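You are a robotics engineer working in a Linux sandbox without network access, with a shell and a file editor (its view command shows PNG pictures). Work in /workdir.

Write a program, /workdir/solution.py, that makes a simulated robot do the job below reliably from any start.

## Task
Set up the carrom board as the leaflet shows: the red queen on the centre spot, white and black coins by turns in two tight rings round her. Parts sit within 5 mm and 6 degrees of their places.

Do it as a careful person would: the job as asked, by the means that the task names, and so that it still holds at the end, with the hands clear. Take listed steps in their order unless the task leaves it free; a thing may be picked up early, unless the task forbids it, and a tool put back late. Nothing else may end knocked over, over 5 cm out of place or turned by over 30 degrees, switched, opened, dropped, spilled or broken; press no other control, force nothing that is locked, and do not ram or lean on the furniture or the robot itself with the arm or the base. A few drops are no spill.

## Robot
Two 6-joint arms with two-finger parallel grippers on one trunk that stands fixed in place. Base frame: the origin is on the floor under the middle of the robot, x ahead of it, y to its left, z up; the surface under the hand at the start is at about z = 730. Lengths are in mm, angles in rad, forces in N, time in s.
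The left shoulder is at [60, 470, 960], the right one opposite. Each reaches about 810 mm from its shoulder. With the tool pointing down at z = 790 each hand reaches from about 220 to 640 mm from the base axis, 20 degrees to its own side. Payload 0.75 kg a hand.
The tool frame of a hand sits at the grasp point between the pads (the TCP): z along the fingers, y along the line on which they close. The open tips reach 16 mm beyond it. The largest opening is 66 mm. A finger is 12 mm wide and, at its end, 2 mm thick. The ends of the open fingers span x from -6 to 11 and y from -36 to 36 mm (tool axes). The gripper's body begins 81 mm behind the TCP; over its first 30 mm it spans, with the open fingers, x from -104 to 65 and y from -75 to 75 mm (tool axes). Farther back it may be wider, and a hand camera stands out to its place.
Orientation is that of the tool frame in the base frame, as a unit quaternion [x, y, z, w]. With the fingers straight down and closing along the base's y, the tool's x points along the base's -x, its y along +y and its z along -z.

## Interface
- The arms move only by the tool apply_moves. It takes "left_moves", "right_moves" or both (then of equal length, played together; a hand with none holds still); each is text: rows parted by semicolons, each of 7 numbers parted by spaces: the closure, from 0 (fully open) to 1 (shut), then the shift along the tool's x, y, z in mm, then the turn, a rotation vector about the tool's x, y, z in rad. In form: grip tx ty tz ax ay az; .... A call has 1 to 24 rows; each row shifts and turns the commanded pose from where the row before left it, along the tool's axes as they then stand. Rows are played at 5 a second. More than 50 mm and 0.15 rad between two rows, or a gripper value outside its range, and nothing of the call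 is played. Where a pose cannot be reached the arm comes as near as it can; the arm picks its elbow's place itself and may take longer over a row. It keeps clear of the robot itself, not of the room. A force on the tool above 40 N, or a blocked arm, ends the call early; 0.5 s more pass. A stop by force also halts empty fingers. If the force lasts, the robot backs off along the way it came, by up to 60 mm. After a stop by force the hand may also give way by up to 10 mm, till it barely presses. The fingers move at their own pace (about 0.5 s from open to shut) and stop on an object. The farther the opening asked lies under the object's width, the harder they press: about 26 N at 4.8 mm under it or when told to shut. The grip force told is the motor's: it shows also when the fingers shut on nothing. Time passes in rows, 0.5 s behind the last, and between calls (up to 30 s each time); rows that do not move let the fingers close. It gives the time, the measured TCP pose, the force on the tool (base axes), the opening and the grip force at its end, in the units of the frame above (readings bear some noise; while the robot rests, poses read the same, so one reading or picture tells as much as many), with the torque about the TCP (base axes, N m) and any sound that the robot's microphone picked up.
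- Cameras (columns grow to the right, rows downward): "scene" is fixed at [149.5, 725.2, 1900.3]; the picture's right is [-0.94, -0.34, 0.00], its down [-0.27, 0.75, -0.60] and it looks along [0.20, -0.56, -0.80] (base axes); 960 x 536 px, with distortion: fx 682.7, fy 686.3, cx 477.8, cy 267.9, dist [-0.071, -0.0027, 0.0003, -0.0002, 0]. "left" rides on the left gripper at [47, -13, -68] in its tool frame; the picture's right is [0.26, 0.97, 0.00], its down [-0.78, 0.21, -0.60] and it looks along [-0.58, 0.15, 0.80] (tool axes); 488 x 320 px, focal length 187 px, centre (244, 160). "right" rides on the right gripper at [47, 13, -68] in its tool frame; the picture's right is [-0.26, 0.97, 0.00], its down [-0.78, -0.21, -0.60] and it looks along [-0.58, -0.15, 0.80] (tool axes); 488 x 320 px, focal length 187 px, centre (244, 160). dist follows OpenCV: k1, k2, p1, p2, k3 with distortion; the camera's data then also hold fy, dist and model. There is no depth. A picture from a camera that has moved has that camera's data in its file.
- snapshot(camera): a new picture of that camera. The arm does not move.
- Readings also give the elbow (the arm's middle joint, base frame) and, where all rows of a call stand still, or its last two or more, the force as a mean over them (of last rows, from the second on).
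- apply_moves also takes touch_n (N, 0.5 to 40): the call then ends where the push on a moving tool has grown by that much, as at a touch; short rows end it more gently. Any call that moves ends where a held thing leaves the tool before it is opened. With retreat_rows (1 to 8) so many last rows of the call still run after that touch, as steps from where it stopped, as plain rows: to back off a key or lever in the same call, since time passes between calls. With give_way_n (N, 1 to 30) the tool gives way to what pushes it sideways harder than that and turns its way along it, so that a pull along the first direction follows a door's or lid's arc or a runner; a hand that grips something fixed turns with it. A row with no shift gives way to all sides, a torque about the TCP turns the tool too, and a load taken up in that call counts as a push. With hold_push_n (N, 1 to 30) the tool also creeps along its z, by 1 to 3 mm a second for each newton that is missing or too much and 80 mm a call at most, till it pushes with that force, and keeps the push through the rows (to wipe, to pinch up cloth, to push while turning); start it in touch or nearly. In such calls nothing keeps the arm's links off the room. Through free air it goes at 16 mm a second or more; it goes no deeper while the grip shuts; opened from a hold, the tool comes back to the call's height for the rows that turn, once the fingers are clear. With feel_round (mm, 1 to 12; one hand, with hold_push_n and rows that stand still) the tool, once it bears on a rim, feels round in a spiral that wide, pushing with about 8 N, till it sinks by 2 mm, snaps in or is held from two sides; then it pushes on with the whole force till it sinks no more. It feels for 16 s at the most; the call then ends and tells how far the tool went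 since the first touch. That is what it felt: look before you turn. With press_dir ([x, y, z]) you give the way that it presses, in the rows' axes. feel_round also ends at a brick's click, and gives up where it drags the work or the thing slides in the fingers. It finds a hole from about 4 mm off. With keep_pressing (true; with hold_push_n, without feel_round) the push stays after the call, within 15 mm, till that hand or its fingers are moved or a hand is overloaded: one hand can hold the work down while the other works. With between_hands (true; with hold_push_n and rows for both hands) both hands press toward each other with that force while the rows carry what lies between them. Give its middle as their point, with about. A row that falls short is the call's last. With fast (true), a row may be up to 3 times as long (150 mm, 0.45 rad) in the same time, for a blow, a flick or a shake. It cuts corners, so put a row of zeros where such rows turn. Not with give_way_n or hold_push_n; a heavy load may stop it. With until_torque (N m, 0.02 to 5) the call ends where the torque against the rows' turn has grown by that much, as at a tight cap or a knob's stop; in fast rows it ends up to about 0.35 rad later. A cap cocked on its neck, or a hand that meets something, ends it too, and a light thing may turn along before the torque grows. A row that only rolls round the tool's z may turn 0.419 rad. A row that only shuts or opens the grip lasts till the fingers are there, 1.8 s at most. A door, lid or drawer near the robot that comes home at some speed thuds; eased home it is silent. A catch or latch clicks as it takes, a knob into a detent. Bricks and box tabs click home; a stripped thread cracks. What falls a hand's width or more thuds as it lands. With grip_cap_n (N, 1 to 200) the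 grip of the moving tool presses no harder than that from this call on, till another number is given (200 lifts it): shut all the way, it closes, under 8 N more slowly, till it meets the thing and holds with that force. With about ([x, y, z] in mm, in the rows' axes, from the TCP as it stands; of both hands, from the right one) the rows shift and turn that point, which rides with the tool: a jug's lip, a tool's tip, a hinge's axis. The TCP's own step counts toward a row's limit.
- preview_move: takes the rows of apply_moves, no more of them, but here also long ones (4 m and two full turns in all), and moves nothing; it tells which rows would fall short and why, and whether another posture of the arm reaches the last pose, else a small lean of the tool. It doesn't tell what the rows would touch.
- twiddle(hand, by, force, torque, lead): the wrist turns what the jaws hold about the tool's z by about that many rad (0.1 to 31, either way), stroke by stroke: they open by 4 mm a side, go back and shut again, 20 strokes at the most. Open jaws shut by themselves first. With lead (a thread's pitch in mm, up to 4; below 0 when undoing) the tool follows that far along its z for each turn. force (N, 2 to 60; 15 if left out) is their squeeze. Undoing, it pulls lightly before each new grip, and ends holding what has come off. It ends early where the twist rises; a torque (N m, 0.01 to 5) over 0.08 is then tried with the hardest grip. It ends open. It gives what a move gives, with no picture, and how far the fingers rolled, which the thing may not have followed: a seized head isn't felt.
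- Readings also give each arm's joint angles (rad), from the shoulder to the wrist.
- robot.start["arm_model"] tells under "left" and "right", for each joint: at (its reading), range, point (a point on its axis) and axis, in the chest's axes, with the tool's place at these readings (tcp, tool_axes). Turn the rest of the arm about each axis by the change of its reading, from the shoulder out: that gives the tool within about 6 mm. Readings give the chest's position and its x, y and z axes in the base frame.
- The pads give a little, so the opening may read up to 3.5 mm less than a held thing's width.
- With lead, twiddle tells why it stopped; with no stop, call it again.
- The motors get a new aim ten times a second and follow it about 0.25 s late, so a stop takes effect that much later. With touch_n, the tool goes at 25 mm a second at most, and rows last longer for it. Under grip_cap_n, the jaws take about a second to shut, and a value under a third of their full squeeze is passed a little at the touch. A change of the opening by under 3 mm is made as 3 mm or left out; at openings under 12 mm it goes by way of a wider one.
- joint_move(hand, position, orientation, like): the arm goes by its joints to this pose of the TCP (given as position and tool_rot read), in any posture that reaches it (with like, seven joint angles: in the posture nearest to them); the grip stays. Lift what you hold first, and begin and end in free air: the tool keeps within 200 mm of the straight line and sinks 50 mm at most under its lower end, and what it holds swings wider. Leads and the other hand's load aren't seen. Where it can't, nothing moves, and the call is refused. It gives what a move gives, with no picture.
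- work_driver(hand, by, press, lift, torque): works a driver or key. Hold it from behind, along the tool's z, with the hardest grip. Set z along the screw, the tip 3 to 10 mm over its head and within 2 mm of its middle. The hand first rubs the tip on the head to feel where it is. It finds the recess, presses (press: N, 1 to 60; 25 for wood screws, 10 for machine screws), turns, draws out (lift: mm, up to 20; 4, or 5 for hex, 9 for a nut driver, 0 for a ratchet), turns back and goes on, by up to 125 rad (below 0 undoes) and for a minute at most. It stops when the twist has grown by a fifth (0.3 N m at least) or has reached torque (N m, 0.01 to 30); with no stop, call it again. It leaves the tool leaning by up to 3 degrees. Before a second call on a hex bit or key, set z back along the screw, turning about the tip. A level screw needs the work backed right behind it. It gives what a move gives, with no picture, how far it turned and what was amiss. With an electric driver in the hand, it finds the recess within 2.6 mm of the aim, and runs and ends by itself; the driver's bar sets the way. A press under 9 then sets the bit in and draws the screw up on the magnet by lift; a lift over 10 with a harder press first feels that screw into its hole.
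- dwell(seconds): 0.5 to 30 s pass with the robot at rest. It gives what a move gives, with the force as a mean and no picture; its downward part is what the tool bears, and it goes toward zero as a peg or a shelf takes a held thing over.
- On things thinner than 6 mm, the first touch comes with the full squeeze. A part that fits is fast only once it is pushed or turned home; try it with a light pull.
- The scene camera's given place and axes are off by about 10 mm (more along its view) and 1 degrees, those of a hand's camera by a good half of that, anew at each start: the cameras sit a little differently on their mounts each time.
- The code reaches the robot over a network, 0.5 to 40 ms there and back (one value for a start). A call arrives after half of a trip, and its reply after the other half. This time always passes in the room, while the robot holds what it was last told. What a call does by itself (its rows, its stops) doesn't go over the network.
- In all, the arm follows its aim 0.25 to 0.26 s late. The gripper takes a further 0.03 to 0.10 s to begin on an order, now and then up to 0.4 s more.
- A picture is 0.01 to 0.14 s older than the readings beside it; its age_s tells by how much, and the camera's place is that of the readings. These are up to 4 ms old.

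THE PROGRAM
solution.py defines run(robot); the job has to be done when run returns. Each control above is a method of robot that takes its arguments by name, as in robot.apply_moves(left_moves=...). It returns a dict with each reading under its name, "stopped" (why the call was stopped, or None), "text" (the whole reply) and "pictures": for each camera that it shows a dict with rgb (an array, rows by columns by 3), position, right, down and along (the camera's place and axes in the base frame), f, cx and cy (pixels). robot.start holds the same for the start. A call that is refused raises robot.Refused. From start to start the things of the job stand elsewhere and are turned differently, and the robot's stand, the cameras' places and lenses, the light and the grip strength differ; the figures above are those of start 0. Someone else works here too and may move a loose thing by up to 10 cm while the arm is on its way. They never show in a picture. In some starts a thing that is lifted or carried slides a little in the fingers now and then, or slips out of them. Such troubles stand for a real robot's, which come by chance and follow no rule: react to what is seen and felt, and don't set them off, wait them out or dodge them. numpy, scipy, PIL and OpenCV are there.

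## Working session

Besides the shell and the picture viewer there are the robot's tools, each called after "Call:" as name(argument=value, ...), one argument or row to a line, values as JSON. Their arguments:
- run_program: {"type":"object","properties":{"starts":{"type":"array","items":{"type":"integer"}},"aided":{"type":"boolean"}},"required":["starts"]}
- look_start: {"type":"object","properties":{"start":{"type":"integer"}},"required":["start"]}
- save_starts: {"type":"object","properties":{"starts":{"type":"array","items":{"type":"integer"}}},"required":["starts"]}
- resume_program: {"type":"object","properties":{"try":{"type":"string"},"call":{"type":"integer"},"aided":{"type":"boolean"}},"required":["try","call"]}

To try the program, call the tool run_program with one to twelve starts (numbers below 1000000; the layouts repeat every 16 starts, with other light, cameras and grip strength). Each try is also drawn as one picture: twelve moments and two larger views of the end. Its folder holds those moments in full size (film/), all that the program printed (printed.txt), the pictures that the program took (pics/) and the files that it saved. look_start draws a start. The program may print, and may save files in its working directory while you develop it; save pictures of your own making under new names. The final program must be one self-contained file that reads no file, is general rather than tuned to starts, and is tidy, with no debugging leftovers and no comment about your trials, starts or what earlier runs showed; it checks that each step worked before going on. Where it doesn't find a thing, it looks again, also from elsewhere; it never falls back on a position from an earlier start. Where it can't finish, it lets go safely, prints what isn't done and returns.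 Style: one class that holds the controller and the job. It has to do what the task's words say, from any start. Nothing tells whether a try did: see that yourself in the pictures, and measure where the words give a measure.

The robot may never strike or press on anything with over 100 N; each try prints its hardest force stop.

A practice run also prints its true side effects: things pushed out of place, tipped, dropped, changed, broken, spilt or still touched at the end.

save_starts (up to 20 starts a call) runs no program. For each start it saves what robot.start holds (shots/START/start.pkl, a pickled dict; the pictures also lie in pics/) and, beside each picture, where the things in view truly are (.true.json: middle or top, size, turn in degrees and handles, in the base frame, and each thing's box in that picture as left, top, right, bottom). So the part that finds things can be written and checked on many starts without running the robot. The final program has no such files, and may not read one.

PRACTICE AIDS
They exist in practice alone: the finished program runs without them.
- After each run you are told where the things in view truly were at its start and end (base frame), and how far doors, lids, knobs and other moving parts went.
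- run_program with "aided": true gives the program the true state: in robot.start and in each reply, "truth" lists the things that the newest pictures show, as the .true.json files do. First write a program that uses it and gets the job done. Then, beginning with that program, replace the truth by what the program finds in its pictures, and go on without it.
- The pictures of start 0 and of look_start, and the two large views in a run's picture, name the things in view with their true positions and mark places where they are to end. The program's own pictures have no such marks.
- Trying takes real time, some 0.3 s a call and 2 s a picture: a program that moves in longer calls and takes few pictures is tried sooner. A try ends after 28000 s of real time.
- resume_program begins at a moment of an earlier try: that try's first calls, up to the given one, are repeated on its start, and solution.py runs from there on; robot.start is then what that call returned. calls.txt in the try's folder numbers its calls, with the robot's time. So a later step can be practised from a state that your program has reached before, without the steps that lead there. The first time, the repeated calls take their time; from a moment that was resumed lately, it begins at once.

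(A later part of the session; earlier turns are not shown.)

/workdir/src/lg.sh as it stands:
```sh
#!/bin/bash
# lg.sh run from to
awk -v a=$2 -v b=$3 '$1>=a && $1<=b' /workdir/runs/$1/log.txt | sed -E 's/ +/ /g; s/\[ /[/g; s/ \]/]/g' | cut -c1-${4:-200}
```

```bash
cd /workdir/runs; for s in 38 19 41; do echo == $s; sort -s -k2,2n -k4,4n -k6,6n 023_start$s/trials.txt | cut -c3-; done
```

```text
== 38
5 5.5 2 0 0.005 dir 179 hand 7.1 got -0.2 side -0.0 z 8.3 8.2 lag -15 -59 f 5 -8 seen 0.1/0.54
5 5.5 2 0 0.005 dir 175 hand 6.0 got 0.1 side 0.2 z 5.9 6.4 lag -19 -65 f 8 -6 seen 0.3/0.57
5 5.5 2 0 0.005 dir 171 hand 6.1 got 1.7 side -0.1 z 5.9 6.3 lag -31 -70 f 8 -7 seen 1.6/0.52
5 5.5 2 0 0.05 dir 166 hand 6.5 got -0.3 side 0.5 z 5.9 7.6 lag -14 -66 f 5 -5 seen -0.1/0.48
5 5.5 2 0 0.05 dir 172 hand 8.5 got -1.3 side -0.1 z 5.7 5.1 lag -26 -59 f 7 -6 seen -1.1/0.59
5 5.5 2 0 0.05 dir 153 hand 4.9 got -0.5 side 0.3 z 5.7 6.5 lag -27 -79 f 4 -6 seen -0.5/0.52
5 5.5 3 1 0.005 dir 177 hand 2.2 got 0.4 side 0.0 z 6.0 5.8 lag -14 -20 f 7 3 seen 0.3/0.42
5 5.5 3 1 0.005 dir 178 hand 3.0 got -0.1 side 0.1 z 5.6 5.8 lag -19 -25 f 9 7 seen -0.1/0.47
5 5.5 3 1 0.005 dir 176 hand 2.3 got 0.3 side 0.3 z 5.7 5.9 lag -31 -37 f 10 4 seen -0.0/0.34
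5 5.5 3 1 0.05 dir 176 hand 2.2 got 0.5 side -0.0 z 6.0 5.8 lag -9 -13 f 6 3 seen 0.3/0.42
5 5.5 3 1 0.05 dir 173 hand 2.7 got -0.1 side 0.0 z 5.9 5.7 lag -23 -29 f 7 4 seen -0.4/0.46
5 5.5 3 1 0.05 dir 179 hand 4.3 got 0.9 side 0.1 z 5.7 5.6 lag -32 -33 f 11 7 seen 0.7/0.32
5 5.5 5 3 0.005 dir 180 hand 4.1 got 0.2 side 0.1 z 5.9 5.9 lag -8 -14 f 9 5 seen 0.3/0.47
5 5.5 5 3 0.005 dir 177 hand 3.2 got 1.2 side 0.1 z 5.7 5.5 lag -27 -30 f 10 4 seen 0.4/0.46
5 5.5 5 3 0.005 dir 174 hand 3.8 got 0.1 side 0.3 z 5.6 6.2 lag -26 -32 f 10 8 seen -0.1/0.36
5 5.5 5 3 0.05 dir 180 hand 3.4 got -0.7 side 0.2 z 5.7 5.9 lag -13 -19 f 6 4 seen -0.8/0.42
5 5.5 5 3 0.05 dir 175 hand 4.3 got 0.4 side 0.5 z 5.8 6.1 lag -21 -25 f 10 6 seen 0.5/0.30
5 5.5 5 3 0.05 dir 178 hand 2.9 got -0.6 side 0.3 z 5.7 5.9 lag -26 -32 f 9 9 seen -0.9/0.29
14 8.5 2 0 0.005 dir 167 hand 7.8 got 1.5 side 0.5 z 6.0 4.7 lag -20 -59 f 4 -9 seen 1.6/0.53
14 8.5 2 0 0.005 dir 178 hand 9.3 got 0.5 side 0.1 z 6.2 2.8 lag -29 -69 f 4 -7 seen 0.6/0.68
14 8.5 2 0 0.005 dir 179 hand 7.4 got -0.3 side -0.1 z 4.9 1.6 lag -33 -85 f 7 -10 seen -0.5/0.62
14 8.5 2 0 0.05 dir 179 hand 7.4 got 1.0 side 0.3 z 5.8 4.9 lag -16 -61 f 8 -7 seen 1.2/0.63
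14 8.5 2 0 0.05 dir 175 hand 8.6 got -2.1 side -0.6 z 4.7 0.6 lag -28 -73 f 7 -8 seen -2.1/0.69
14 8.5 2 0 0.05 dir 172 hand 8.4 got -2.3 side -0.6 z 3.1 -0.8 lag -41 -89 f 7 -8 seen -2.2/0.63
14 8.5 3 1 0.005 dir 162 hand 3.3 got 0.5 side 1.5 z 5.8 5.6 lag -12 -18 f 9 5 seen 0.9/0.33
14 8.5 3 1 0.005 dir 167 hand 6.7 got -2.7 side 0.9 z 4.3 -0.3 lag -23 -32 f 7 4 seen None
14 8.5 3 1 0.005 dir 167 hand 5.6 got -1.1 side -0.1 z 4.8 0.4 lag -33 -42 f 8 4 seen -0.7/0.66
14 8.5 3 1 0.05 dir 174 hand 2.9 got 0.2 side 1.3 z 5.6 5.5 lag -14 -20 f 9 6 seen 0.3/0.33
14 8.5 3 1 0.05 dir 173 hand 4.9 got -2.8 side -0.4 z 4.9 1.6 lag -24 -31 f 6 2 seen -2.6/0.62
14 8.5 3 1 0.05 dir 172 hand 8.1 got -3.6 side -0.0 z 3.3 -2.4 lag -42 -48 f 6 2 seen None
14 8.5 5 3 0.005 dir 173 hand 6.0 got -2.8 side 0.5 z 5.2 2.0 lag -16 -22 f 7 7 seen -2.6/0.57
14 8.5 5 3 0.005 dir 171 hand 6.5 got -2.0 side 0.4 z 4.6 0.4 lag -24 -32 f 6 4 seen -1.8/0.63
14 8.5 5 3 0.005 dir 176 hand 4.9 got -5.8 side -0.4 z 1.1 -2.4 lag -40 -46 f 8 2 seen None
14 8.5 5 3 0.05 dir 173 hand 7.5 got -3.8 side 0.5 z 5.3 0.9 lag -18 -24 f 5 4 seen None
14 8.5 5 3 0.05 dir 163 hand 5.2 got -1.9 side 0.9 z 4.5 1.0 lag -25 -31 f 7 4 seen -1.7/0.65
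14 8.5 5 3 0.05 dir 177 hand 6.2 got -4.7 side -0.3 z 2.2 -2.3 lag -37 -43 f 8 4 seen None
== 19
5 5.5 2 0 0.005 dir 174 hand 3.7 got 0.6 side 0.3 z 6.9 6.9 lag 0 -6 f 6 4 seen 0.8/0.30
5 5.5 2 0 0.005 dir 169 hand 3.1 got 0.6 side 0.2 z 6.9 6.8 lag 6 1 f 6 3 seen None
5 5.5 2 0 0.005 dir 173 hand 3.3 got 0.7 side 0.0 z 7.2 6.6 lag 5 -1 f 4 2 seen None
5 5.5 2 0 0.05 dir 179 hand 3.6 got 0.5 side 0.2 z 7.0 6.7 lag -3 -9 f 6 3 seen 0.6/0.30
5 5.5 2 0 0.05 dir 173 hand 3.2 got 0.2 side 0.1 z 6.9 6.8 lag 2 -1 f 7 3 seen None
5 5.5 2 0 0.05 dir 173 hand 5.7 got 1.3 side 0.2 z 8.2 7.0 lag 6 -2 f 4 4 seen None
5 5.5 3 1 0.005 dir 173 hand 4.4 got 0.6 side 0.1 z 7.6 6.7 lag -7 -13 f 4 4 seen None
5 5.5 3 1 0.005 dir 168 hand 4.8 got 0.6 side 0.2 z 7.0 6.7 lag -3 -4 f 5 3 seen -1.8/0.19
5 5.5 3 1 0.005 dir 171 hand 3.5 got 0.8 side -0.0 z 6.9 6.6 lag 9 3 f 6 5 seen -1.6/0.19
5 5.5 3 1 0.05 dir 174 hand 3.3 got 0.3 side 0.2 z 6.7 6.8 lag 0 -5 f 8 6 seen 0.4/0.28
5 5.5 3 1 0.05 dir 170 hand 3.9 got 0.5 side 0.1 z 7.0 6.8 lag 3 -3 f 5 4 seen None
5 5.5 3 1 0.05 dir 172 hand 3.7 got 0.2 side -0.0 z 7.0 6.8 lag 8 2 f 6 4 seen None
5 5.5 5 3 0.005 dir 173 hand 4.0 got 0.5 side 0.3 z 6.9 6.8 lag -3 -2 f 8 6 seen 0.7/0.28
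5 5.5 5 3 0.005 dir 178 hand 1.6 got 0.3 side 0.1 z 7.0 6.7 lag 7 8 f 8 5 seen None
5 5.5 5 3 0.005 dir 173 hand 3.8 got 0.6 side 0.1 z 7.0 6.7 lag 10 12 f 6 7 seen None
5 5.5 5 3 0.05 dir 173 hand 3.6 got 0.8 side 0.2 z 7.0 6.8 lag 0 -0 f 8 6 seen 1.0/0.28
5 5.5 5 3 0.05 dir 168 hand 2.6 got 0.5 side 0.1 z 6.9 6.6 lag 6 8 f 6 5 seen None
5 5.5 5 3 0.05 dir 172 hand 2.3 got 0.5 side 0.1 z 6.9 6.7 lag 14 16 f 6 5 seen 0.8/0.24
14 8.5 2 0 0.005 dir 178 hand 4.9 got 0.6 side 0.5 z 7.1 6.9 lag -7 -13 f 5 3 seen 0.9/0.33
14 8.5 2 0 0.005 dir 176 hand 3.1 got 0.9 side 0.2 z 6.9 7.0 lag 5 -1 f 6 3 seen 0.9/0.33
14 8.5 2 0 0.005 dir 169 hand 3.3 got 0.5 side -0.1 z 7.5 6.8 lag 9 3 f 5 4 seen None
14 8.5 2 0 0.05 dir 173 hand 3.6 got 0.3 side 0.4 z 7.0 7.2 lag 1 -3 f 7 4 seen 1.0/0.34
14 8.5 2 0 0.05 dir 174 hand 3.8 got 0.3 side -0.0 z 7.1 7.0 lag 6 0 f 8 4 seen 0.7/0.35
14 8.5 2 0 0.05 dir 174 hand 4.7 got 0.4 side 0.0 z 7.4 6.8 lag 4 1 f 5 2 seen 0.9/0.35
14 8.5 3 1 0.005 dir 176 hand 4.1 got 1.0 side 0.1 z 7.0 7.0 lag 1 -5 f 7 5 seen 1.5/0.32
14 8.5 3 1 0.005 dir 179 hand 3.3 got 0.4 side 0.3 z 7.0 7.0 lag 2 -4 f 7 4 seen 0.9/0.32
14 8.5 3 1 0.005 dir 173 hand 4.4 got 1.1 side -0.5 z 7.1 6.9 lag 7 1 f 6 4 seen 0.6/0.28
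14 8.5 3 1 0.05 dir 175 hand 3.3 got 0.3 side 0.2 z 7.1 6.9 lag -2 -8 f 6 3 seen 0.3/0.38
14 8.5 3 1 0.05 dir 168 hand 2.7 got 0.7 side 0.1 z 7.0 6.9 lag 11 5 f 7 3 seen 0.8/0.35
14 8.5 3 1 0.05 dir 174 hand 4.1 got -0.4 side -0.4 z 6.9 7.1 lag 8 6 f 8 5 seen 0.4/0.33
14 8.5 5 3 0.005 dir 168 hand 1.0 got 0.1 side 0.0 z 7.0 6.6 lag 4 3 f 9 5 seen None
14 8.5 5 3 0.005 dir 171 hand 3.1 got -1.5 side 0.1 z 7.0 6.7 lag 9 11 f 6 7 seen None
14 8.5 5 3 0.005 dir 171 hand 2.7 got 0.7 side -0.0 z 6.9 6.8 lag 10 12 f 8 6 seen None
14 8.5 5 3 0.05 dir 177 hand 1.5 got -0.5 side 0.1 z 6.9 6.7 lag 4 6 f 6 5 seen None
14 8.5 5 3 0.05 dir 179 hand 3.4 got -0.0 side 0.5 z 6.9 6.7 lag 11 13 f 5 6 seen None
14 8.5 5 3 0.05 dir 177 hand 3.2 got 0.2 side -0.3 z 6.9 7.1 lag 13 14 f 10 8 seen 0.3/0.31
== 41
5 5.5 2 0 0.005 dir 167 hand 8.0 got 0.4 side -0.2 z 8.0 6.7 lag -7 -45 f 4 -6 seen 0.5/0.51
5 5.5 2 0 0.005 dir 174 hand 8.6 got 4.2 side -0.4 z 6.5 6.6 lag -16 -50 f 5 -4 seen 4.3/0.51
5 5.5 2 0 0.005 dir 174 hand 8.0 got 6.6 side 0.3 z 6.3 6.4 lag -25 -61 f 6 -6 seen 6.5/0.47
5 5.5 2 0 0.05 dir 177 hand 5.6 got 2.8 side -0.8 z 6.4 6.6 lag -0 -49 f 7 -7 seen 3.2/0.45
5 5.5 2 0 0.05 dir 175 hand 6.0 got 4.9 side -0.1 z 6.4 6.4 lag -19 -52 f 8 -7 seen 4.6/0.47
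5 5.5 2 0 0.05 dir 178 hand 5.2 got 4.2 side 0.4 z 6.3 6.6 lag -26 -69 f 7 -3 seen 4.4/0.47
5 5.5 3 1 0.005 dir 168 hand 3.5 got 0.6 side -0.1 z 6.3 6.6 lag 0 -52 f 8 -10 seen 0.5/0.47
5 5.5 3 1 0.005 dir 174 hand 3.8 got -3.1 side -0.3 z 6.3 6.5 lag -12 -59 f 9 -9 seen None
5 5.5 3 1 0.005 dir 173 hand 4.9 got 3.4 side -0.3 z 5.9 6.0 lag -29 -30 f 6 4 seen 3.3/0.45
5 5.5 3 1 0.05 dir 172 hand 6.6 got 5.2 side 0.1 z 6.3 6.5 lag -8 -42 f 8 -6 seen 4.7/0.45
5 5.5 3 1 0.05 dir 163 hand 6.8 got 2.8 side -0.3 z 6.4 6.3 lag -21 -54 f 7 -5 seen 2.5/0.47
5 5.5 3 1 0.05 dir 160 hand 1.8 got 0.9 side -0.4 z 6.1 6.0 lag -20 -29 f 9 4 seen 0.9/0.38
5 5.5 5 3 0.005 dir 149 hand 1.7 got -0.3 side -0.6 z 6.2 6.1 lag -3 -9 f 7 2 seen -0.1/0.43
5 5.5 5 3 0.005 dir 171 hand 3.4 got 1.2 side -0.3 z 6.2 6.1 lag -15 -18 f 9 5 seen 1.2/0.45
5 5.5 5 3 0.005 dir 174 hand 2.5 got 1.2 side -0.2 z 6.2 5.9 lag -24 -29 f 9 4 seen 1.4/0.38
5 5.5 5 3 0.05 dir 168 hand 2.5 got 0.9 side -0.3 z 6.3 6.1 lag 0 -5 f 5 2 seen 0.9/0.42
5 5.5 5 3 0.05 dir 171 hand 3.6 got 2.4 side -0.1 z 6.3 6.2 lag -12 -18 f 7 7 seen 2.6/0.43
5 5.5 5 3 0.05 dir 39 hand 0.3 got 2.7 side 1.5 z 6.2 6.0 lag -21 -15 f 7 9 seen 2.6/0.42
14 8.5 2 0 0.005 dir 152 hand 4.4 got 1.1 side -1.0 z 6.5 8.1 lag -4 -51 f 4 -10 seen 1.2/0.52
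14 8.5 2 0 0.005 dir 179 hand 8.4 got -1.8 side 0.8 z 6.2 4.2 lag -20 -59 f 7 -4 seen -1.9/0.62
14 8.5 2 0 0.005 dir 178 hand 7.1 got -1.5 side 1.1 z 6.7 4.6 lag -32 -68 f 3 -8 seen -1.5/0.54
14 8.5 2 0 0.05 dir 177 hand 7.4 got 0.8 side 0.5 z 6.3 4.5 lag -5 -48 f 8 -10 seen 0.9/0.62
14 8.5 2 0 0.05 dir 176 hand 5.4 got -0.3 side -0.1 z 6.0 5.7 lag -15 -65 f 11 -3 seen None
14 8.5 2 0 0.05 dir 176 hand 6.1 got 0.3 side 0.3 z 6.3 7.7 lag -29 -60 f 3 -10 seen 0.1/0.57
14 8.5 3 1 0.005 dir 174 hand 5.0 got 0.9 side 1.2 z 6.4 6.4 lag -3 -50 f 7 -6 seen 0.4/0.29
14 8.5 3 1 0.005 dir 167 hand 5.6 got -1.8 side 1.0 z 6.1 2.4 lag -19 -29 f 9 5 seen -1.4/0.61
14 8.5 3 1 0.005 dir 169 hand 3.3 got -0.1 side 1.4 z 6.0 5.6 lag -21 -27 f 10 2 seen None
14 8.5 3 1 0.05 dir 167 hand 2.1 got -2.2 side 2.8 z 6.4 6.0 lag -14 -20 f 5 2 seen -2.7/0.28
14 8.5 3 1 0.05 dir 180 hand 5.7 got -0.3 side 0.9 z 6.0 5.7 lag -24 -61 f 8 -6 seen None
14 8.5 3 1 0.05 dir 171 hand 5.8 got -3.1 side 1.0 z 6.4 2.8 lag -28 -32 f 4 2 seen -3.1/0.58
14 8.5 5 3 0.005 dir 170 hand 3.3 got -2.6 side 2.4 z 6.0 5.2 lag -7 -9 f 8 4 seen None
14 8.5 5 3 0.005 dir 175 hand 3.2 got -1.5 side 1.0 z 6.2 6.0 lag -18 -24 f 8 6 seen -1.9/0.30
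14 8.5 5 3 0.005 dir 178 hand 2.7 got -0.4 side 0.6 z 6.1 5.9 lag -15 -21 f 9 5 seen -0.8/0.30
14 8.5 5 3 0.05 dir 174 hand 7.2 got -4.1 side -0.2 z 6.1 0.8 lag -11 -17 f 10 6 seen None
14 8.5 5 3 0.05 dir 180 hand 3.1 got -1.6 side 1.1 z 6.2 5.9 lag -18 -22 f 8 6 seen -2.0/0.28
14 8.5 5 3 0.05 dir 178 hand 2.9 got 0.3 side 0.9 z 6.3 6.7 lag -16 -18 f 6 6 seen -0.7/0.32
```

```bash
cd /workdir/src; ./lg.sh 023_start41 83 147 150 | cut -c1-125
```

```text
83 drive r 8 goal [-140.2 80.6 12.] err [-0.9 -0.3 0.1] dq [-3 -26 0 0 44 0] lag [-5 -50 -9 0 -1 3]
83 LAY [30.8 53.3 0.]
84 drive r 20 goal [-34.9 -8.9 10.] err [-0.7 -0.6 -0.9] dq [-199 92 -171 -56 30 193] lag [0 1 -32 4 16 -6]
85 look 1 heel [-35.5 -10.4 8.2] [43.2 19.2] corr [0.1 -0.9 -0.8]
86 drive r 3 goal [-29.8 -4.1 0.] err [3.1 3.7 2.9] dq [4 19 0 0 -59 0] lag [-1 -6 -14 6 6 -7]
87 drive r 1 goal [-29.8 -4.1 0.] err [-1.2 0.3 -1.9] dq [-3 2 0 0 21 0] lag [-7 -7 -16 3 8 -7]
88 opening r 44.0 44.3 0.1
89 drive r 3 goal [-48.7 -20.1 1.5] err [-0.2 -1.5 1.8] dq [-9 -17 0 0 126 0] lag [-3 -41 -23 1 11 -2]
90 look 1 heel [-48.7 -21.8 3.1] [43.4 14.7] corr [0.3 -0.2 -0.2]
90 coin [-25.6 1. 0.1] rel [32.4 0.6 -3.] sup 0.88
91 drive r 1 goal [-48.7 -21.8 0.] err [1.7 1.9 2.9] dq [0 5 0 0 -5 0] lag [-1 3 -24 -2 6 0]
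92 drive r 1 goal [-47. -19.9 0.] err [-0.7 -1.2 -1.4] dq [0 5 0 0 -5 0] lag [-1 1 -26 1 2 0]
93 drive r 7 goal [-24.7 0.8 0.] err [1.2 1.2 -0.5] dq [12 14 0 0 -166 0] lag [1 -10 -12 3 -8 -2]
94 look 1 heel [-23. 1.7 0.1] [43.4 23.6] corr [0.4 -0.2 0.5]
94 coin [-6. 19.1 0.1] rel [24.3 1. 0.1] sup 0.88
95 drive r 6 goal [-5.3 17.8 -1.4] err [1.8 0.8 4.] dq [8 22 0 0 -145 0] lag [2 -3 -5 1 -8 3]
96 look 1 heel [-3.1 18. 2.5] [43.1 31.] corr [0.3 -0.7 -0.1]
96 coin [10.8 32.6 0.1] rel [20.1 1.2 -2.4] sup 0.70
97 drive r 6 goal [11.1 33.2 -2.] err [0.3 -1.1 2.5] dq [10 31 0 0 -148 0] lag [4 2 -7 3 -12 -5]
98 look 1 heel [11.3 32.3 1.] [42.3 37.5] corr [-0. 0.2 0.5]
98 coin [25.5 44.9 0.1] rel [18.9 -0.2 -0.9] sup 0.80
99 drive r 6 goal [15. 39.2 -2.] err [1.5 -0.5 1.9] dq [6 15 0 0 -58 0] lag [5 1 -7 3 -3 -5]
100 look 1 heel [16.4 39.1 0.6] [42.1 40.3] corr [0. 0.4 0.7]
100 coin [30.4 51.6 0.1] rel [18.8 -0.1 -0.5] sup 0.77
101 drive r 4 goal [16.8 40.8 -2.] err [1.3 0.3 2.5] dq [2 7 0 0 -16 0] lag [5 2 -5 5 -2 -5]
102 look 1 heel [17.9 41.2 0.3] [42.1 41.1] corr [-0.3 0.1 -0.2]
102 coin [31.9 53.9 0.1] rel [18.9 0. -0.2] sup 0.70
103 drive r 8 goal [-0.7 24.4 30.3] err [-1.9 -0. -0.8] dq [-10 -83 0 0 234 0] lag [-3 -49 -12 1 5 0]
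104 drive r 5 goal [-16. -20.4 89.9] err [-1.1 -0.7 -0.7] dq [-74 -100 -56 87 340 -218] lag [-2 -44 -32 -2 12 0]
105 look 1 heel [-17.2 -21.4 88.8] [52. 23.4] corr [-0. -0.3 -0.3]
105 seen w31.6,54.1,0(0.6)
105 STATE w1.1 - - - - - - - - - - - - - - - - - - | loose bbbbbbbbbrwwwwwwww
105 PICK right black [14.7 -387.1 -12.8] [20.6 18.9] t 123.1 69
106 drive r 20 goal [0.2 -392.6 17.2] err [-0.3 -0.2 0.8] dq [-602 -167 554 31 -259 -126] lag [1 -1 -24 6 11 -7]
107 look 0 heel [-0.1 -392.8 18.] [20.6 17.] corr [0. 0. 0.]
107 RECOVER
108 drive r 8 goal [-0.1 -392.8 42.] err [1.1 0.2 2.3] dq [-2 -45 0 0 40 0] lag [-5 -42 -9 6 3 -4]
109 drive r 5 goal [-23.5 -401.7 110.] err [-1.6 0.7 1.4] dq [-21 -196 132 -3 36 -34] lag [-5 -37 -4 4 1 -2]
110 look 1 heel [-25.6 -401.6 110.5] [22.8 18.6] corr [-0.5 -0.7 -0.8]
110 seen b-36.2,-391.6,-11(0.8) b-44.6,-333.9,-12(0.8) b-94.4,-341.8,-12(0.8) b-146.4,-348.7,-11(0.8) b-84.4,-400.8,-12(0.7) 
111 drive r 16 goal [-16.2 -20.5 89.8] err [-2.3 0.3 -0.9] dq [624 423 -703 -24 181 165] lag [-1 3 -37 3 12 -1]
112 look 1 heel [-18.4 -20. 89.4] [51.9 23.3] corr [0. 0.1 0.4]
112 seen w31.6,54.1,0(0.7)
112 STATE w1.1 - - - - - - - - - - - - - - - - - - | loose bbbbbbbbbrwwwwwwww
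112 PICK right black [19.6 -357.4 -8.6] [23.5 18.9] t 136.8 76
113 drive r 18 goal [5.4 -363.6 21.4] err [-1. -0.1 1.1] dq [-555 -157 519 31 -235 -126] lag [1 3 -27 3 8 2]
114 look 0 heel [4.4 -363.7 22.6] [23.9 17.] corr [0. 0. 0.]
114 coin [19.4 -357. -9.7] rel [16.4 0. -32.2] sup 0.75
115 drive r 3 goal [9.7 -361.2 1.3] err [1.1 0.3 1.4] dq [8 42 0 0 -67 0] lag [0 0 -14 3 -6 -7]
116 look 0 heel [10.8 -360.9 2.7] [23.4 18.1] corr [0. 0. 0.]
116 coin [19.8 -356.2 -9.5] rel [10.1 0.7 -12.2] sup 0.70
117 drive r 3 goal [13.9 -358.8 -10.5] err [-1.4 -0.7 -0.2] dq [6 26 0 0 -43 0] lag [1 0 -16 5 -10 -5]
118 look 0 heel [12.4 -359.5 -10.7] [23.5 18.5] corr [0. 0. 0.]
118 coin [18.4 -356.4 -11.2] rel [6.7 0.4 -0.5] sup 0.74
119 opening r 0.0 28.6 32.7
120 drive r 8 goal [11.2 -361.3 12.9] err [0.2 1. 1.1] dq [-6 -45 0 0 64 0] lag [-6 -38 -21 5 18 -9]
120 LAY [46.2 26.7 0.]
122 drive r 24 goal [-20.5 -31.5 10.] err [-2.4 0.3 -0.5] dq [557 254 -494 -116 193 335] lag [-3 6 -39 5 15 -9]
123 look 1 heel [-22.5 -31.7 9.1] [40.9 19.1] corr [0.4 -0.6 -0.4]
124 drive r 3 goal [-15.2 -26.9 0.] err [1.3 0.4 -0.1] dq [2 21 0 0 -63 0] lag [-1 0 -25 3 -1 -5]
125 opening r 44.0 43.6 0.1
126 drive r 3 goal [-30.3 -41.5 1.5] err [-1.1 1.2 2.4] dq [-8 -14 0 0 124 0] lag [-6 -41 -27 2 5 -5]
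127 look 1 heel [-30.9 -39.4 4.8] [40.9 16.1] corr [0.5 0.8 0.9]
127 coin [-9.9 -21.9 -0.1] rel [27.3 -0.5 -4.9] sup 0.67
128 drive r 1 goal [-30.9 -39.4 0.] err [2. 0.5 4.] dq [0 8 0 0 -8 0] lag [-4 9 -28 3 -2 -5]
129 drive r 1 goal [-28.9 -38.9 0.] err [0.4 0.7 -2.] dq [0 7 0 0 -7 0] lag [-3 2 -27 0 3 -3]
130 drive r 6 goal [-9.4 -21.8 0.] err [2.5 0.2 1.6] dq [9 11 0 0 -132 0] lag [1 0 -21 -2 -1 -2]
131 look 1 heel [-7.2 -21.6 1.] [40.7 24.] corr [-0.3 -0. -0.6]
131 coin [10.3 -5. -0.1] rel [24.2 1.1 -1.] sup 0.65
132 drive r 6 goal [10.7 -5.6 -1.5] err [1.2 0.6 5.] dq [10 24 0 0 -147 0] lag [1 6 -21 0 -7 -3]
133 look 1 heel [11.9 -5.2 3.6] [40.4 31.3] corr [-0. -0.2 0.1]
133 coin [23.7 6. -0.] rel [16.2 0.9 -3.7] sup 0.55
134 drive r 1 goal [11.9 -5.2 3.6] err [0. 0.1 -0.1] dq [0 0 0 0 0 0] lag [-2 -6 -12 1 2 1]
135 drive r 8 goal [11.9 -5.1 13.5] err [-2.1 -1.9 -3.] dq [0 -17 0 0 19 0] lag [-2 -51 -12 8 -3 -9]
136 drive r 1 goal [2.2 -12.7 1.5] err [-3.5 1.3 -2.9] dq [-2 7 0 0 41 0] lag [-6 -3 -18 -1 4 -6]
137 look 1 heel [-1.4 -11.5 -1.6] [40.7 27.1] corr [-0. -0.1 -0.2]
137 coin [23.7 6.1 -0.2] rel [30.5 -3. 1.4] sup 0.65
138 drive r 1 goal [-1.4 -11.5 -2.] err [1.5 0. 0.2] dq [0 1 0 0 -1 0] lag [-4 -6 -12 4 -7 -7]
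139 drive r 8 goal [22. 5.6 -2.] err [0.1 -1.4 1.6] dq [8 28 0 0 -180 0] lag [2 3 -16 -4 -9 3]
140 look 1 heel [21.7 4.8 -0.4] [40.1 35.8] corr [-0.5 0.6 0.]
140 coin [37.5 18.8 -0.3] rel [21.1 0.4 0.1] sup 0.64
141 drive r 6 goal [28.2 10.8 -2.] err [1.2 0.8 1.3] dq [4 14 0 0 -66 0] lag [-1 0 -12 10 -2 -14]
142 look 1 heel [29.4 11.6 -0.5] [39.5 39.1] corr [-0. -0. 0.3]
142 coin [44.6 24.6 -0.2] rel [20.1 0.3 0.3] sup 0.70
143 drive r 5 goal [30.8 13.5 -2.] err [0.6 -0.3 0.7] dq [2 6 0 0 -21 0] lag [0 2 -14 4 -2 -4]
144 look 1 heel [31.4 13.5 -0.9] [39.7 40.2] corr [0. 0.3 0.5]
144 coin [46.7 26.5 -0.2] rel [20.1 0.3 0.7] sup 0.72
145 drive r 8 goal [12.2 -2.5 29.1] err [-2.5 0.7 -1.7] dq [-10 -82 0 0 230 0] lag [-6 -49 -16 3 1 -4]
146 drive r 5 goal [-16.2 -20.5 89.8] err [2.7 1.5 5.9] dq [-34 -96 -65 92 328 -227] lag [-3 -43 -17 -1 11 -4]
147 look 1 heel [-14. -18.3 95.7] [51.9 24.4] corr [-0.5 0.7 -0.1]
147 seen w31.6,54.3,0(0.9) b46.6,26.6,-0(0.7)
147 STATE w1.2 b0.4 - - - - - - - - - - - - - - - - - | loose bbbbbbbbrwwwwwwww
147 DRAG black [46.6 26.6 -0.1] [25. 0. 0.]
```

```bash
cd /workdir/src; wc -l p*.py; cat p1.py
```

```text
  316 p1.py
  355 p2.py
  251 p3.py
  532 p4.py
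   33 pic.py
 1487 total
"""Set up a carrom board: the queen in the centre, two rings of coins round her.

All places are in the board's frame (mm): the origin on the centre spot, x away
from the robot, z up.  The hand cameras find their pose from the marks printed
on the board, which corrects the joint readings.  The left hand brings the coins
on its side to the board.  The right hand sets each coin down a little short of
its place and pushes it home slowly, as coins glide on the board.  The pattern
is inspected after every coin, and one that is off is drawn back by its top.
"""
from collections import Counter
from itertools import combinations, permutations, product
from types import SimpleNamespace

import cv2
import numpy as np
from scipy.spatial.transform import Rotation

HANDS = ("left", "right")
SIDE = {"left": -1, "right": 1}
JOINTS = [0, 1, 3, 4, 5, 6]          # the third of the seven readings is no joint
WAIST, SHOULDER, ELBOW, FOREARM, WRIST = range(5)
FULL_OPEN = 66.0
WRIST_TO_TCP = 199.7
REACH = 587.0                        # shoulder to wrist, with the shoulder near its stop
LEAST_TILT, MOST_TILT = 0.33, 0.72   # of the fingers from the vertical
LEAST_SWING = 0.15                   # of their lean from the arm's direction, for the last joint's stop
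TRAVEL_HEIGHT = 42.0
MOST_STEPS, MOST_CALIBRATIONS = 250, 8
PICK_OPENING, NARROW_OPENING, DRAG_OPENING = 44.0, 14.0, 5.0
GRIP_OFFSET, PUSH_OFFSET = 5.5, 23.5     # of a coin's middle ahead of the heel
STAND_FRONT, STAND_TOP = 215.0, 850.0    # the robot's stand with a margin, base frame
HEEL = np.array([-6.2, 0.0, 17.0])   # lowest edge of the leaning fingers, tool axes

RADIUS, THICKNESS = 15.0, 8.0        # of a coin
RIM, FACE = 12.5, 7.3                # radius and height of the ridge round its face
TOLERANCE = 5.0
PITCH = 30.8                         # between neighbours in the pattern
FRAME_INNER, FRAME_MIDDLE, FRAME_OUTER, FRAME_TOP = 220.0, 235.0, 250.0, 14.0
TRAY_FLOOR = -8.0
POCKETS = np.array([(x, y) for x in (-198, 198) for y in (-198, 198)], float)
RED_DOTS = np.array([(0, 0, 0)] + [(sx * x, sy * y, 0) for x, y in ((154, 124), (124, 154))
                                   for sx in (-1, 1) for sy in (-1, 1)], float)
BLACK_LINE, RED_LINE, RED_EDGE = range(3)
THIN_LINE_SIGHT = 190.0

LAY_BEARING = np.pi / 3              # along a row of the pattern, so the fingers pass between its coins
RING_ROAD = 115.0                    # radius on which coins are carried round the pattern
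SIDING = 163.0                       # radius on which they are put aside or handed over
SIDING_ANGLES = np.radians([146, 123, 168, 102, 189, 210, 231, 252, 273, 294, 315])
PARKING = {"left": np.array([-110.0, 350.0, 90.0]), "right": np.array([-70.0, -260.0, 90.0])}
CALIBRATION = {"left": [(-110, 110, 70), (-70, 120, 60), (-120, 130, 140), (-100, 110, 60), (-160, 60, 80),
                        (-20, 190, 90)],
               "right": [(-40, -110, 60), (-110, -20, 60), (-60, -60, 130), (-110, 100, 60), (-140, -150, 60),
                         (40, -170, 70)]}
LOOKOUTS = np.array([(x, y, 0) for x in (-60, -180) for y in (-480, -330, -130, 60, 200, 330, 480)]
                    + [(70, y, 0) for y in (-480, -330, -150, 180, 330, 480)] + [(-270, -60, 0)], float)

# Rows of the estimated state: per arm the joint offsets, the camera's shift on
# its mount and the joints' play in the present pose; then the robot's base.
OFFSET, MOUNT, PLAY = ({"left": k, "right": k + 3} for k in range(3))
BASE = 6
ARM_SIGMA = [[0.02, 0.025, 0.03, 0.04, 0.04, 0.04], [0.012] * 3 + [7.0] * 3,
             [0.0007, 0.001, 0.001, 0.0015, 0.0015, 0.0015]]
BASE_SIGMA = [1e-5, 1e-5, 0.5, 300.0, 300.0, 1.5]


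def turn(vector):
    return cv2.Rodrigues(np.asarray(vector, float))[0]


def rotation_vector(matrix):
    skew = np.array([matrix[2, 1] - matrix[1, 2], matrix[0, 2] - matrix[2, 0], matrix[1, 0] - matrix[0, 1]]) / 2
    sine = np.linalg.norm(skew) + 1e-12
    return skew / sine * np.arctan2(sine, (np.trace(matrix) - 1) / 2)


def pose(position, rotation):
    result = np.eye(4)
    result[:3, :3], result[:3, 3] = rotation, position
    return result


def pose_from_axes(position, axes):
    return pose(position, Rotation.from_matrix(np.transpose(axes)).as_matrix())


def shifted(frame, step):
    """The frame, turned by step[:3] and shifted by step[3:]."""
    return pose(frame[:3, 3] + step[3:], turn(step[:3]) @ frame[:3, :3])


def step_between(start, end):
    return np.r_[rotation_vector(end[:3, :3] @ start[:3, :3].T), end[:3, 3] - start[:3, 3]]


def transform(frame, points):
    return np.asarray(points, float) @ frame[:3, :3].T + frame[:3, 3]


def heading(angle):
    """Level unit vectors."""
    return np.stack([np.cos(angle), np.sin(angle), np.zeros_like(angle, float)], -1)


SPOKES = heading(np.arange(60) * np.pi / 30)


def at_height(xy, z):
    xy = np.asarray(xy, float)[..., :2]
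    return np.concatenate([xy, np.full(xy.shape[:-1] + (1,), z)], -1)


def distance(a, b):
    """Level distance."""
    return np.linalg.norm(np.asarray(a)[..., :2] - np.asarray(b)[..., :2], axis=-1)


def distance_from_way(point, start, end):
    """Level distance from the straight way between two points."""
    way = (end - start)[:2]
    return distance(point, start[:2] + way * np.clip((point - start)[:2] @ way / (way @ way + 1e-9), 0, 1))


def off_centre(point):
    """The distance from the centre as the square frame measures it."""
    return np.abs(np.asarray(point)[..., :2]).max(-1)


def project(view, camera, points):
    local = (np.asarray(points, float) - camera[:3, 3]) @ camera[:3, :3]
    return view.focal * local[..., :2] / np.maximum(local[..., 2:], 1.0) + view.centre


def on_plane(view, pixels, z):
    rays = at_height((pixels - view.centre) / view.focal, 1.0) @ view.camera[:3, :3].T
    return view.camera[:3, 3] + rays * (z - view.camera[2, 3]) / np.minimum(rays[..., 2:], -1e-3)


def sample(image, pixels):
    pixels = np.asarray(pixels, np.float32)
    return cv2.remap(image, pixels.reshape(-1, pixels.shape[-2], 2), None,
                     cv2.INTER_LINEAR).reshape(pixels.shape[:-1] + image.shape[2:])


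def robust_fit(residuals, x, information, scale, noise):
    """Gauss-Newton against a zero-mean prior, blind to residuals well over scale."""
    for _ in range(4):
        errors = residuals(x)
        jacobian = np.stack([residuals(x + d) - errors for d in 1e-4 * np.eye(len(x))], 1) / 1e-4
        weights = (noise * (1 + (errors / scale) ** 2)) ** -2
        total = jacobian.T @ (weights[:, None] * jacobian) + information
        x = x - np.linalg.solve(total, jacobian.T @ (weights * errors) + information @ x)
    return x, total, residuals(x)


def board_marks():
    """Points on the printed marks, each with its outward normal, its kind and from how far it surely shows."""
    marks = []

    def circle(centre, radius, kind, count, sight=THIN_LINE_SIGHT):
        normals = heading((np.arange(count) + 0.5) * 2 * np.pi / count)
        marks.append((at_height(centre, 0) + radius * normals, normals, np.full(count, kind), np.full(count, sight)))

    def line(start, end, angle, count):
        marks.append((at_height(np.linspace(start, end, count), 0), heading(np.full(count, angle)),
                      np.full(count, BLACK_LINE), np.full(count, THIN_LINE_SIGHT)))

    circle((0, 0), 81.35, BLACK_LINE, 180, np.inf)
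    circle((0, 0), 77.0, RED_LINE, 120)
    for dot in RED_DOTS[1:]:
        circle(dot, 8.45, RED_EDGE, 14, np.inf)
    for k in range(4):
        angle = k * np.pi / 2
        quarter = turn([0, 0, angle])[:2, :2]
        for x in (142, 166):
            line(quarter @ (x, -106), quarter @ (x, 106), angle, 44)
        line(quarter @ (112, 112), quarter @ (160, 160), angle - np.pi / 4, 16)
        circle(quarter @ (93.9, 93.9), 16.65, BLACK_LINE, 24)
    return [np.concatenate(part) for part in zip(*marks)]


def pattern():
    """The places of the leaflet, in the order of laying: from the far side to the near."""
    places = [("red", np.zeros(3))]
    for k in range(6):
        angle = k * np.pi / 3
        places += [("black" if k % 2 else "white", PITCH * heading(angle)),
                   ("white", 2 * PITCH * heading(angle)),
                   ("black", np.sqrt(3) * PITCH * heading(angle + np.pi / 6))]
    places.sort(key=lambda place: (-round(place[1] @ heading(LAY_BEARING)), np.linalg.norm(place[1])))
    return [SimpleNamespace(kind=kind, at=at, repairs=0) for kind, at in places]


def first_estimate():
    """The state and its covariance before anything is seen: exact arms and the board ahead of the robot."""
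    state = np.zeros((7, 6))
    state[BASE, 3:] = -550.0, 100.0, -744.0
    return state, np.diag(np.ravel(ARM_SIGMA * 2 + [BASE_SIGMA]) ** 2)


def new_coin(kind, at, support, tilted=False):
    """A coin as far as it is known: at is the middle of its underside, or of its foot if it is tilted."""
    return SimpleNamespace(kind=kind, at=at, support=support, tilted=tilted)


class Interrupted(Exception):
    """A step was cut short and has to be begun anew."""


class Unfinished(Exception):
    """The job cannot go on."""


class Carrom:
    """Controller and job."""

    def __init__(self, robot):
        self.robot = robot
        self.reading = robot.start
        self.model = robot.start["arm_model"]
        self.chest = np.array(robot.start["chest position"], float)
        self.marks, self.mark_normals, self.mark_kinds, self.mark_sights = board_marks()
        self.state, self.covariance = first_estimate()
        self.flange, self.nominal_mount, self.fingertips = {}, {}, {}
        for hand in HANDS:
            picture = robot.start["pictures"][hand]
            self.flange[hand] = pose_from_axes(self.model[hand]["tcp"], self.model[hand]["tool_axes"])
            camera = pose_from_axes(picture["position"], [picture[axis] for axis in ("right", "down", "along")])
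            self.nominal_mount[hand] = np.linalg.inv(self.forward(hand, self.joints(hand))) @ camera
        self.places, self.coins, self.tried = pattern(), [], []
        self.stock = Counter(place.kind for place in self.places)
        self.last_seen = {kind: np.array([-90.0, -350.0 if kind == "black" else 350.0, 0.0]) for kind in self.stock}
        self.calibrated, self.calibrations_left, self.active = set(), MOST_CALIBRATIONS, "right"
        self.aim = {hand: self.joints(hand) for hand in HANDS}
        self.way = {hand: np.ones(6) for hand in HANDS}
        self.extra_lag = {hand: np.zeros((2, 6)) for hand in HANDS}
        self.command = dict.fromkeys(HANDS)
        self.opening = dict.fromkeys(HANDS, FULL_OPEN)
        self.held = dict.fromkeys(HANDS)

    # ---- Where the hands truly are

    def joints(self, hand):
        return np.array(self.reading[hand + "_joint angles"], float)[JOINTS]

    def true_joints(self, hand):
        return self.joints(hand) + self.state[OFFSET[hand]] + self.state[PLAY[hand]]

    def width(self, hand):
        return self.reading[hand + "_grip_width"]

    def forward(self, hand, angles):
        """The tool's pose in the base frame at these joint angles."""
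        model = self.model[hand]
        frame = pose(self.chest, np.eye(3))
        for angle, joint in zip(angles, JOINTS):
            point = np.array(model["point"][joint])
            rotation = turn(np.array(model["axis"][joint]) * (angle - model["at"][joint]))
            frame = frame @ pose(point - rotation @ point, rotation)
        return frame @ self.flange[hand]

    def base(self):
        return shifted(np.eye(4), self.state[BASE])

    def tool(self, hand, angles=None):
        return self.base() @ self.forward(hand, self.true_joints(hand) if angles is None else angles)

    def heel(self, hand, angles=None):
        return transform(self.tool(hand, angles), HEEL)

    def mount(self, hand):
        return shifted(self.nominal_mount[hand], self.state[MOUNT[hand]])

    def camera(self, hand):
        return self.tool(hand) @ self.mount(hand)

    def loosen(self, row, sigma):
        """Allow for a change in one row of the state."""
        spread = np.zeros(self.state.shape)
        spread[row] = sigma
        self.covariance = self.covariance + np.diag(spread.ravel() ** 2)

    def fuse(self, view, predict, match, reaches, least, noise=2.0):
        """Kalman update from points of known place that are found in a picture.

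        predict() is the camera's pose by the state; match(camera, reach) gives
        the points, their pixels and the directions along which these hold.
        The update is made only if at least so many of them agree.
        """
        prior, state = predict(), self.state
        columns = []
        for nudge in 1e-4 * np.eye(state.size):
            self.state = state + nudge.reshape(state.shape)
            columns.append(step_between(prior, predict()) / 1e-4)
        self.state = state
        jacobian = np.transpose(columns)
        spread = jacobian @ self.covariance @ jacobian.T
        information, step = np.linalg.inv(spread), np.zeros(6)
        for reach in reaches:
            points, pixels, normals = match(shifted(prior, step), reach)
            if len(points) < least:
                return False
            scale = max(0.4, reach / 4)
            step, total, errors = robust_fit(
                lambda x: ((project(view, shifted(prior, x), points) - pixels) * normals).sum(1),
                step, information, scale, min(2 * scale, noise))
        if (np.abs(errors) < 1.75 * scale).sum() < max(least, len(errors) / 2):
            return False
        gain = self.covariance @ jacobian.T @ information
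        for _ in range(3):
            missing = step_between(predict(), shifted(prior, step))
            self.state = self.state + (gain @ missing).reshape(state.shape)
        self.covariance = self.covariance - gain @ (spread - np.linalg.inv(total)) @ gain.T
        self.covariance = (self.covariance + self.covariance.T) / 2
        return True
```

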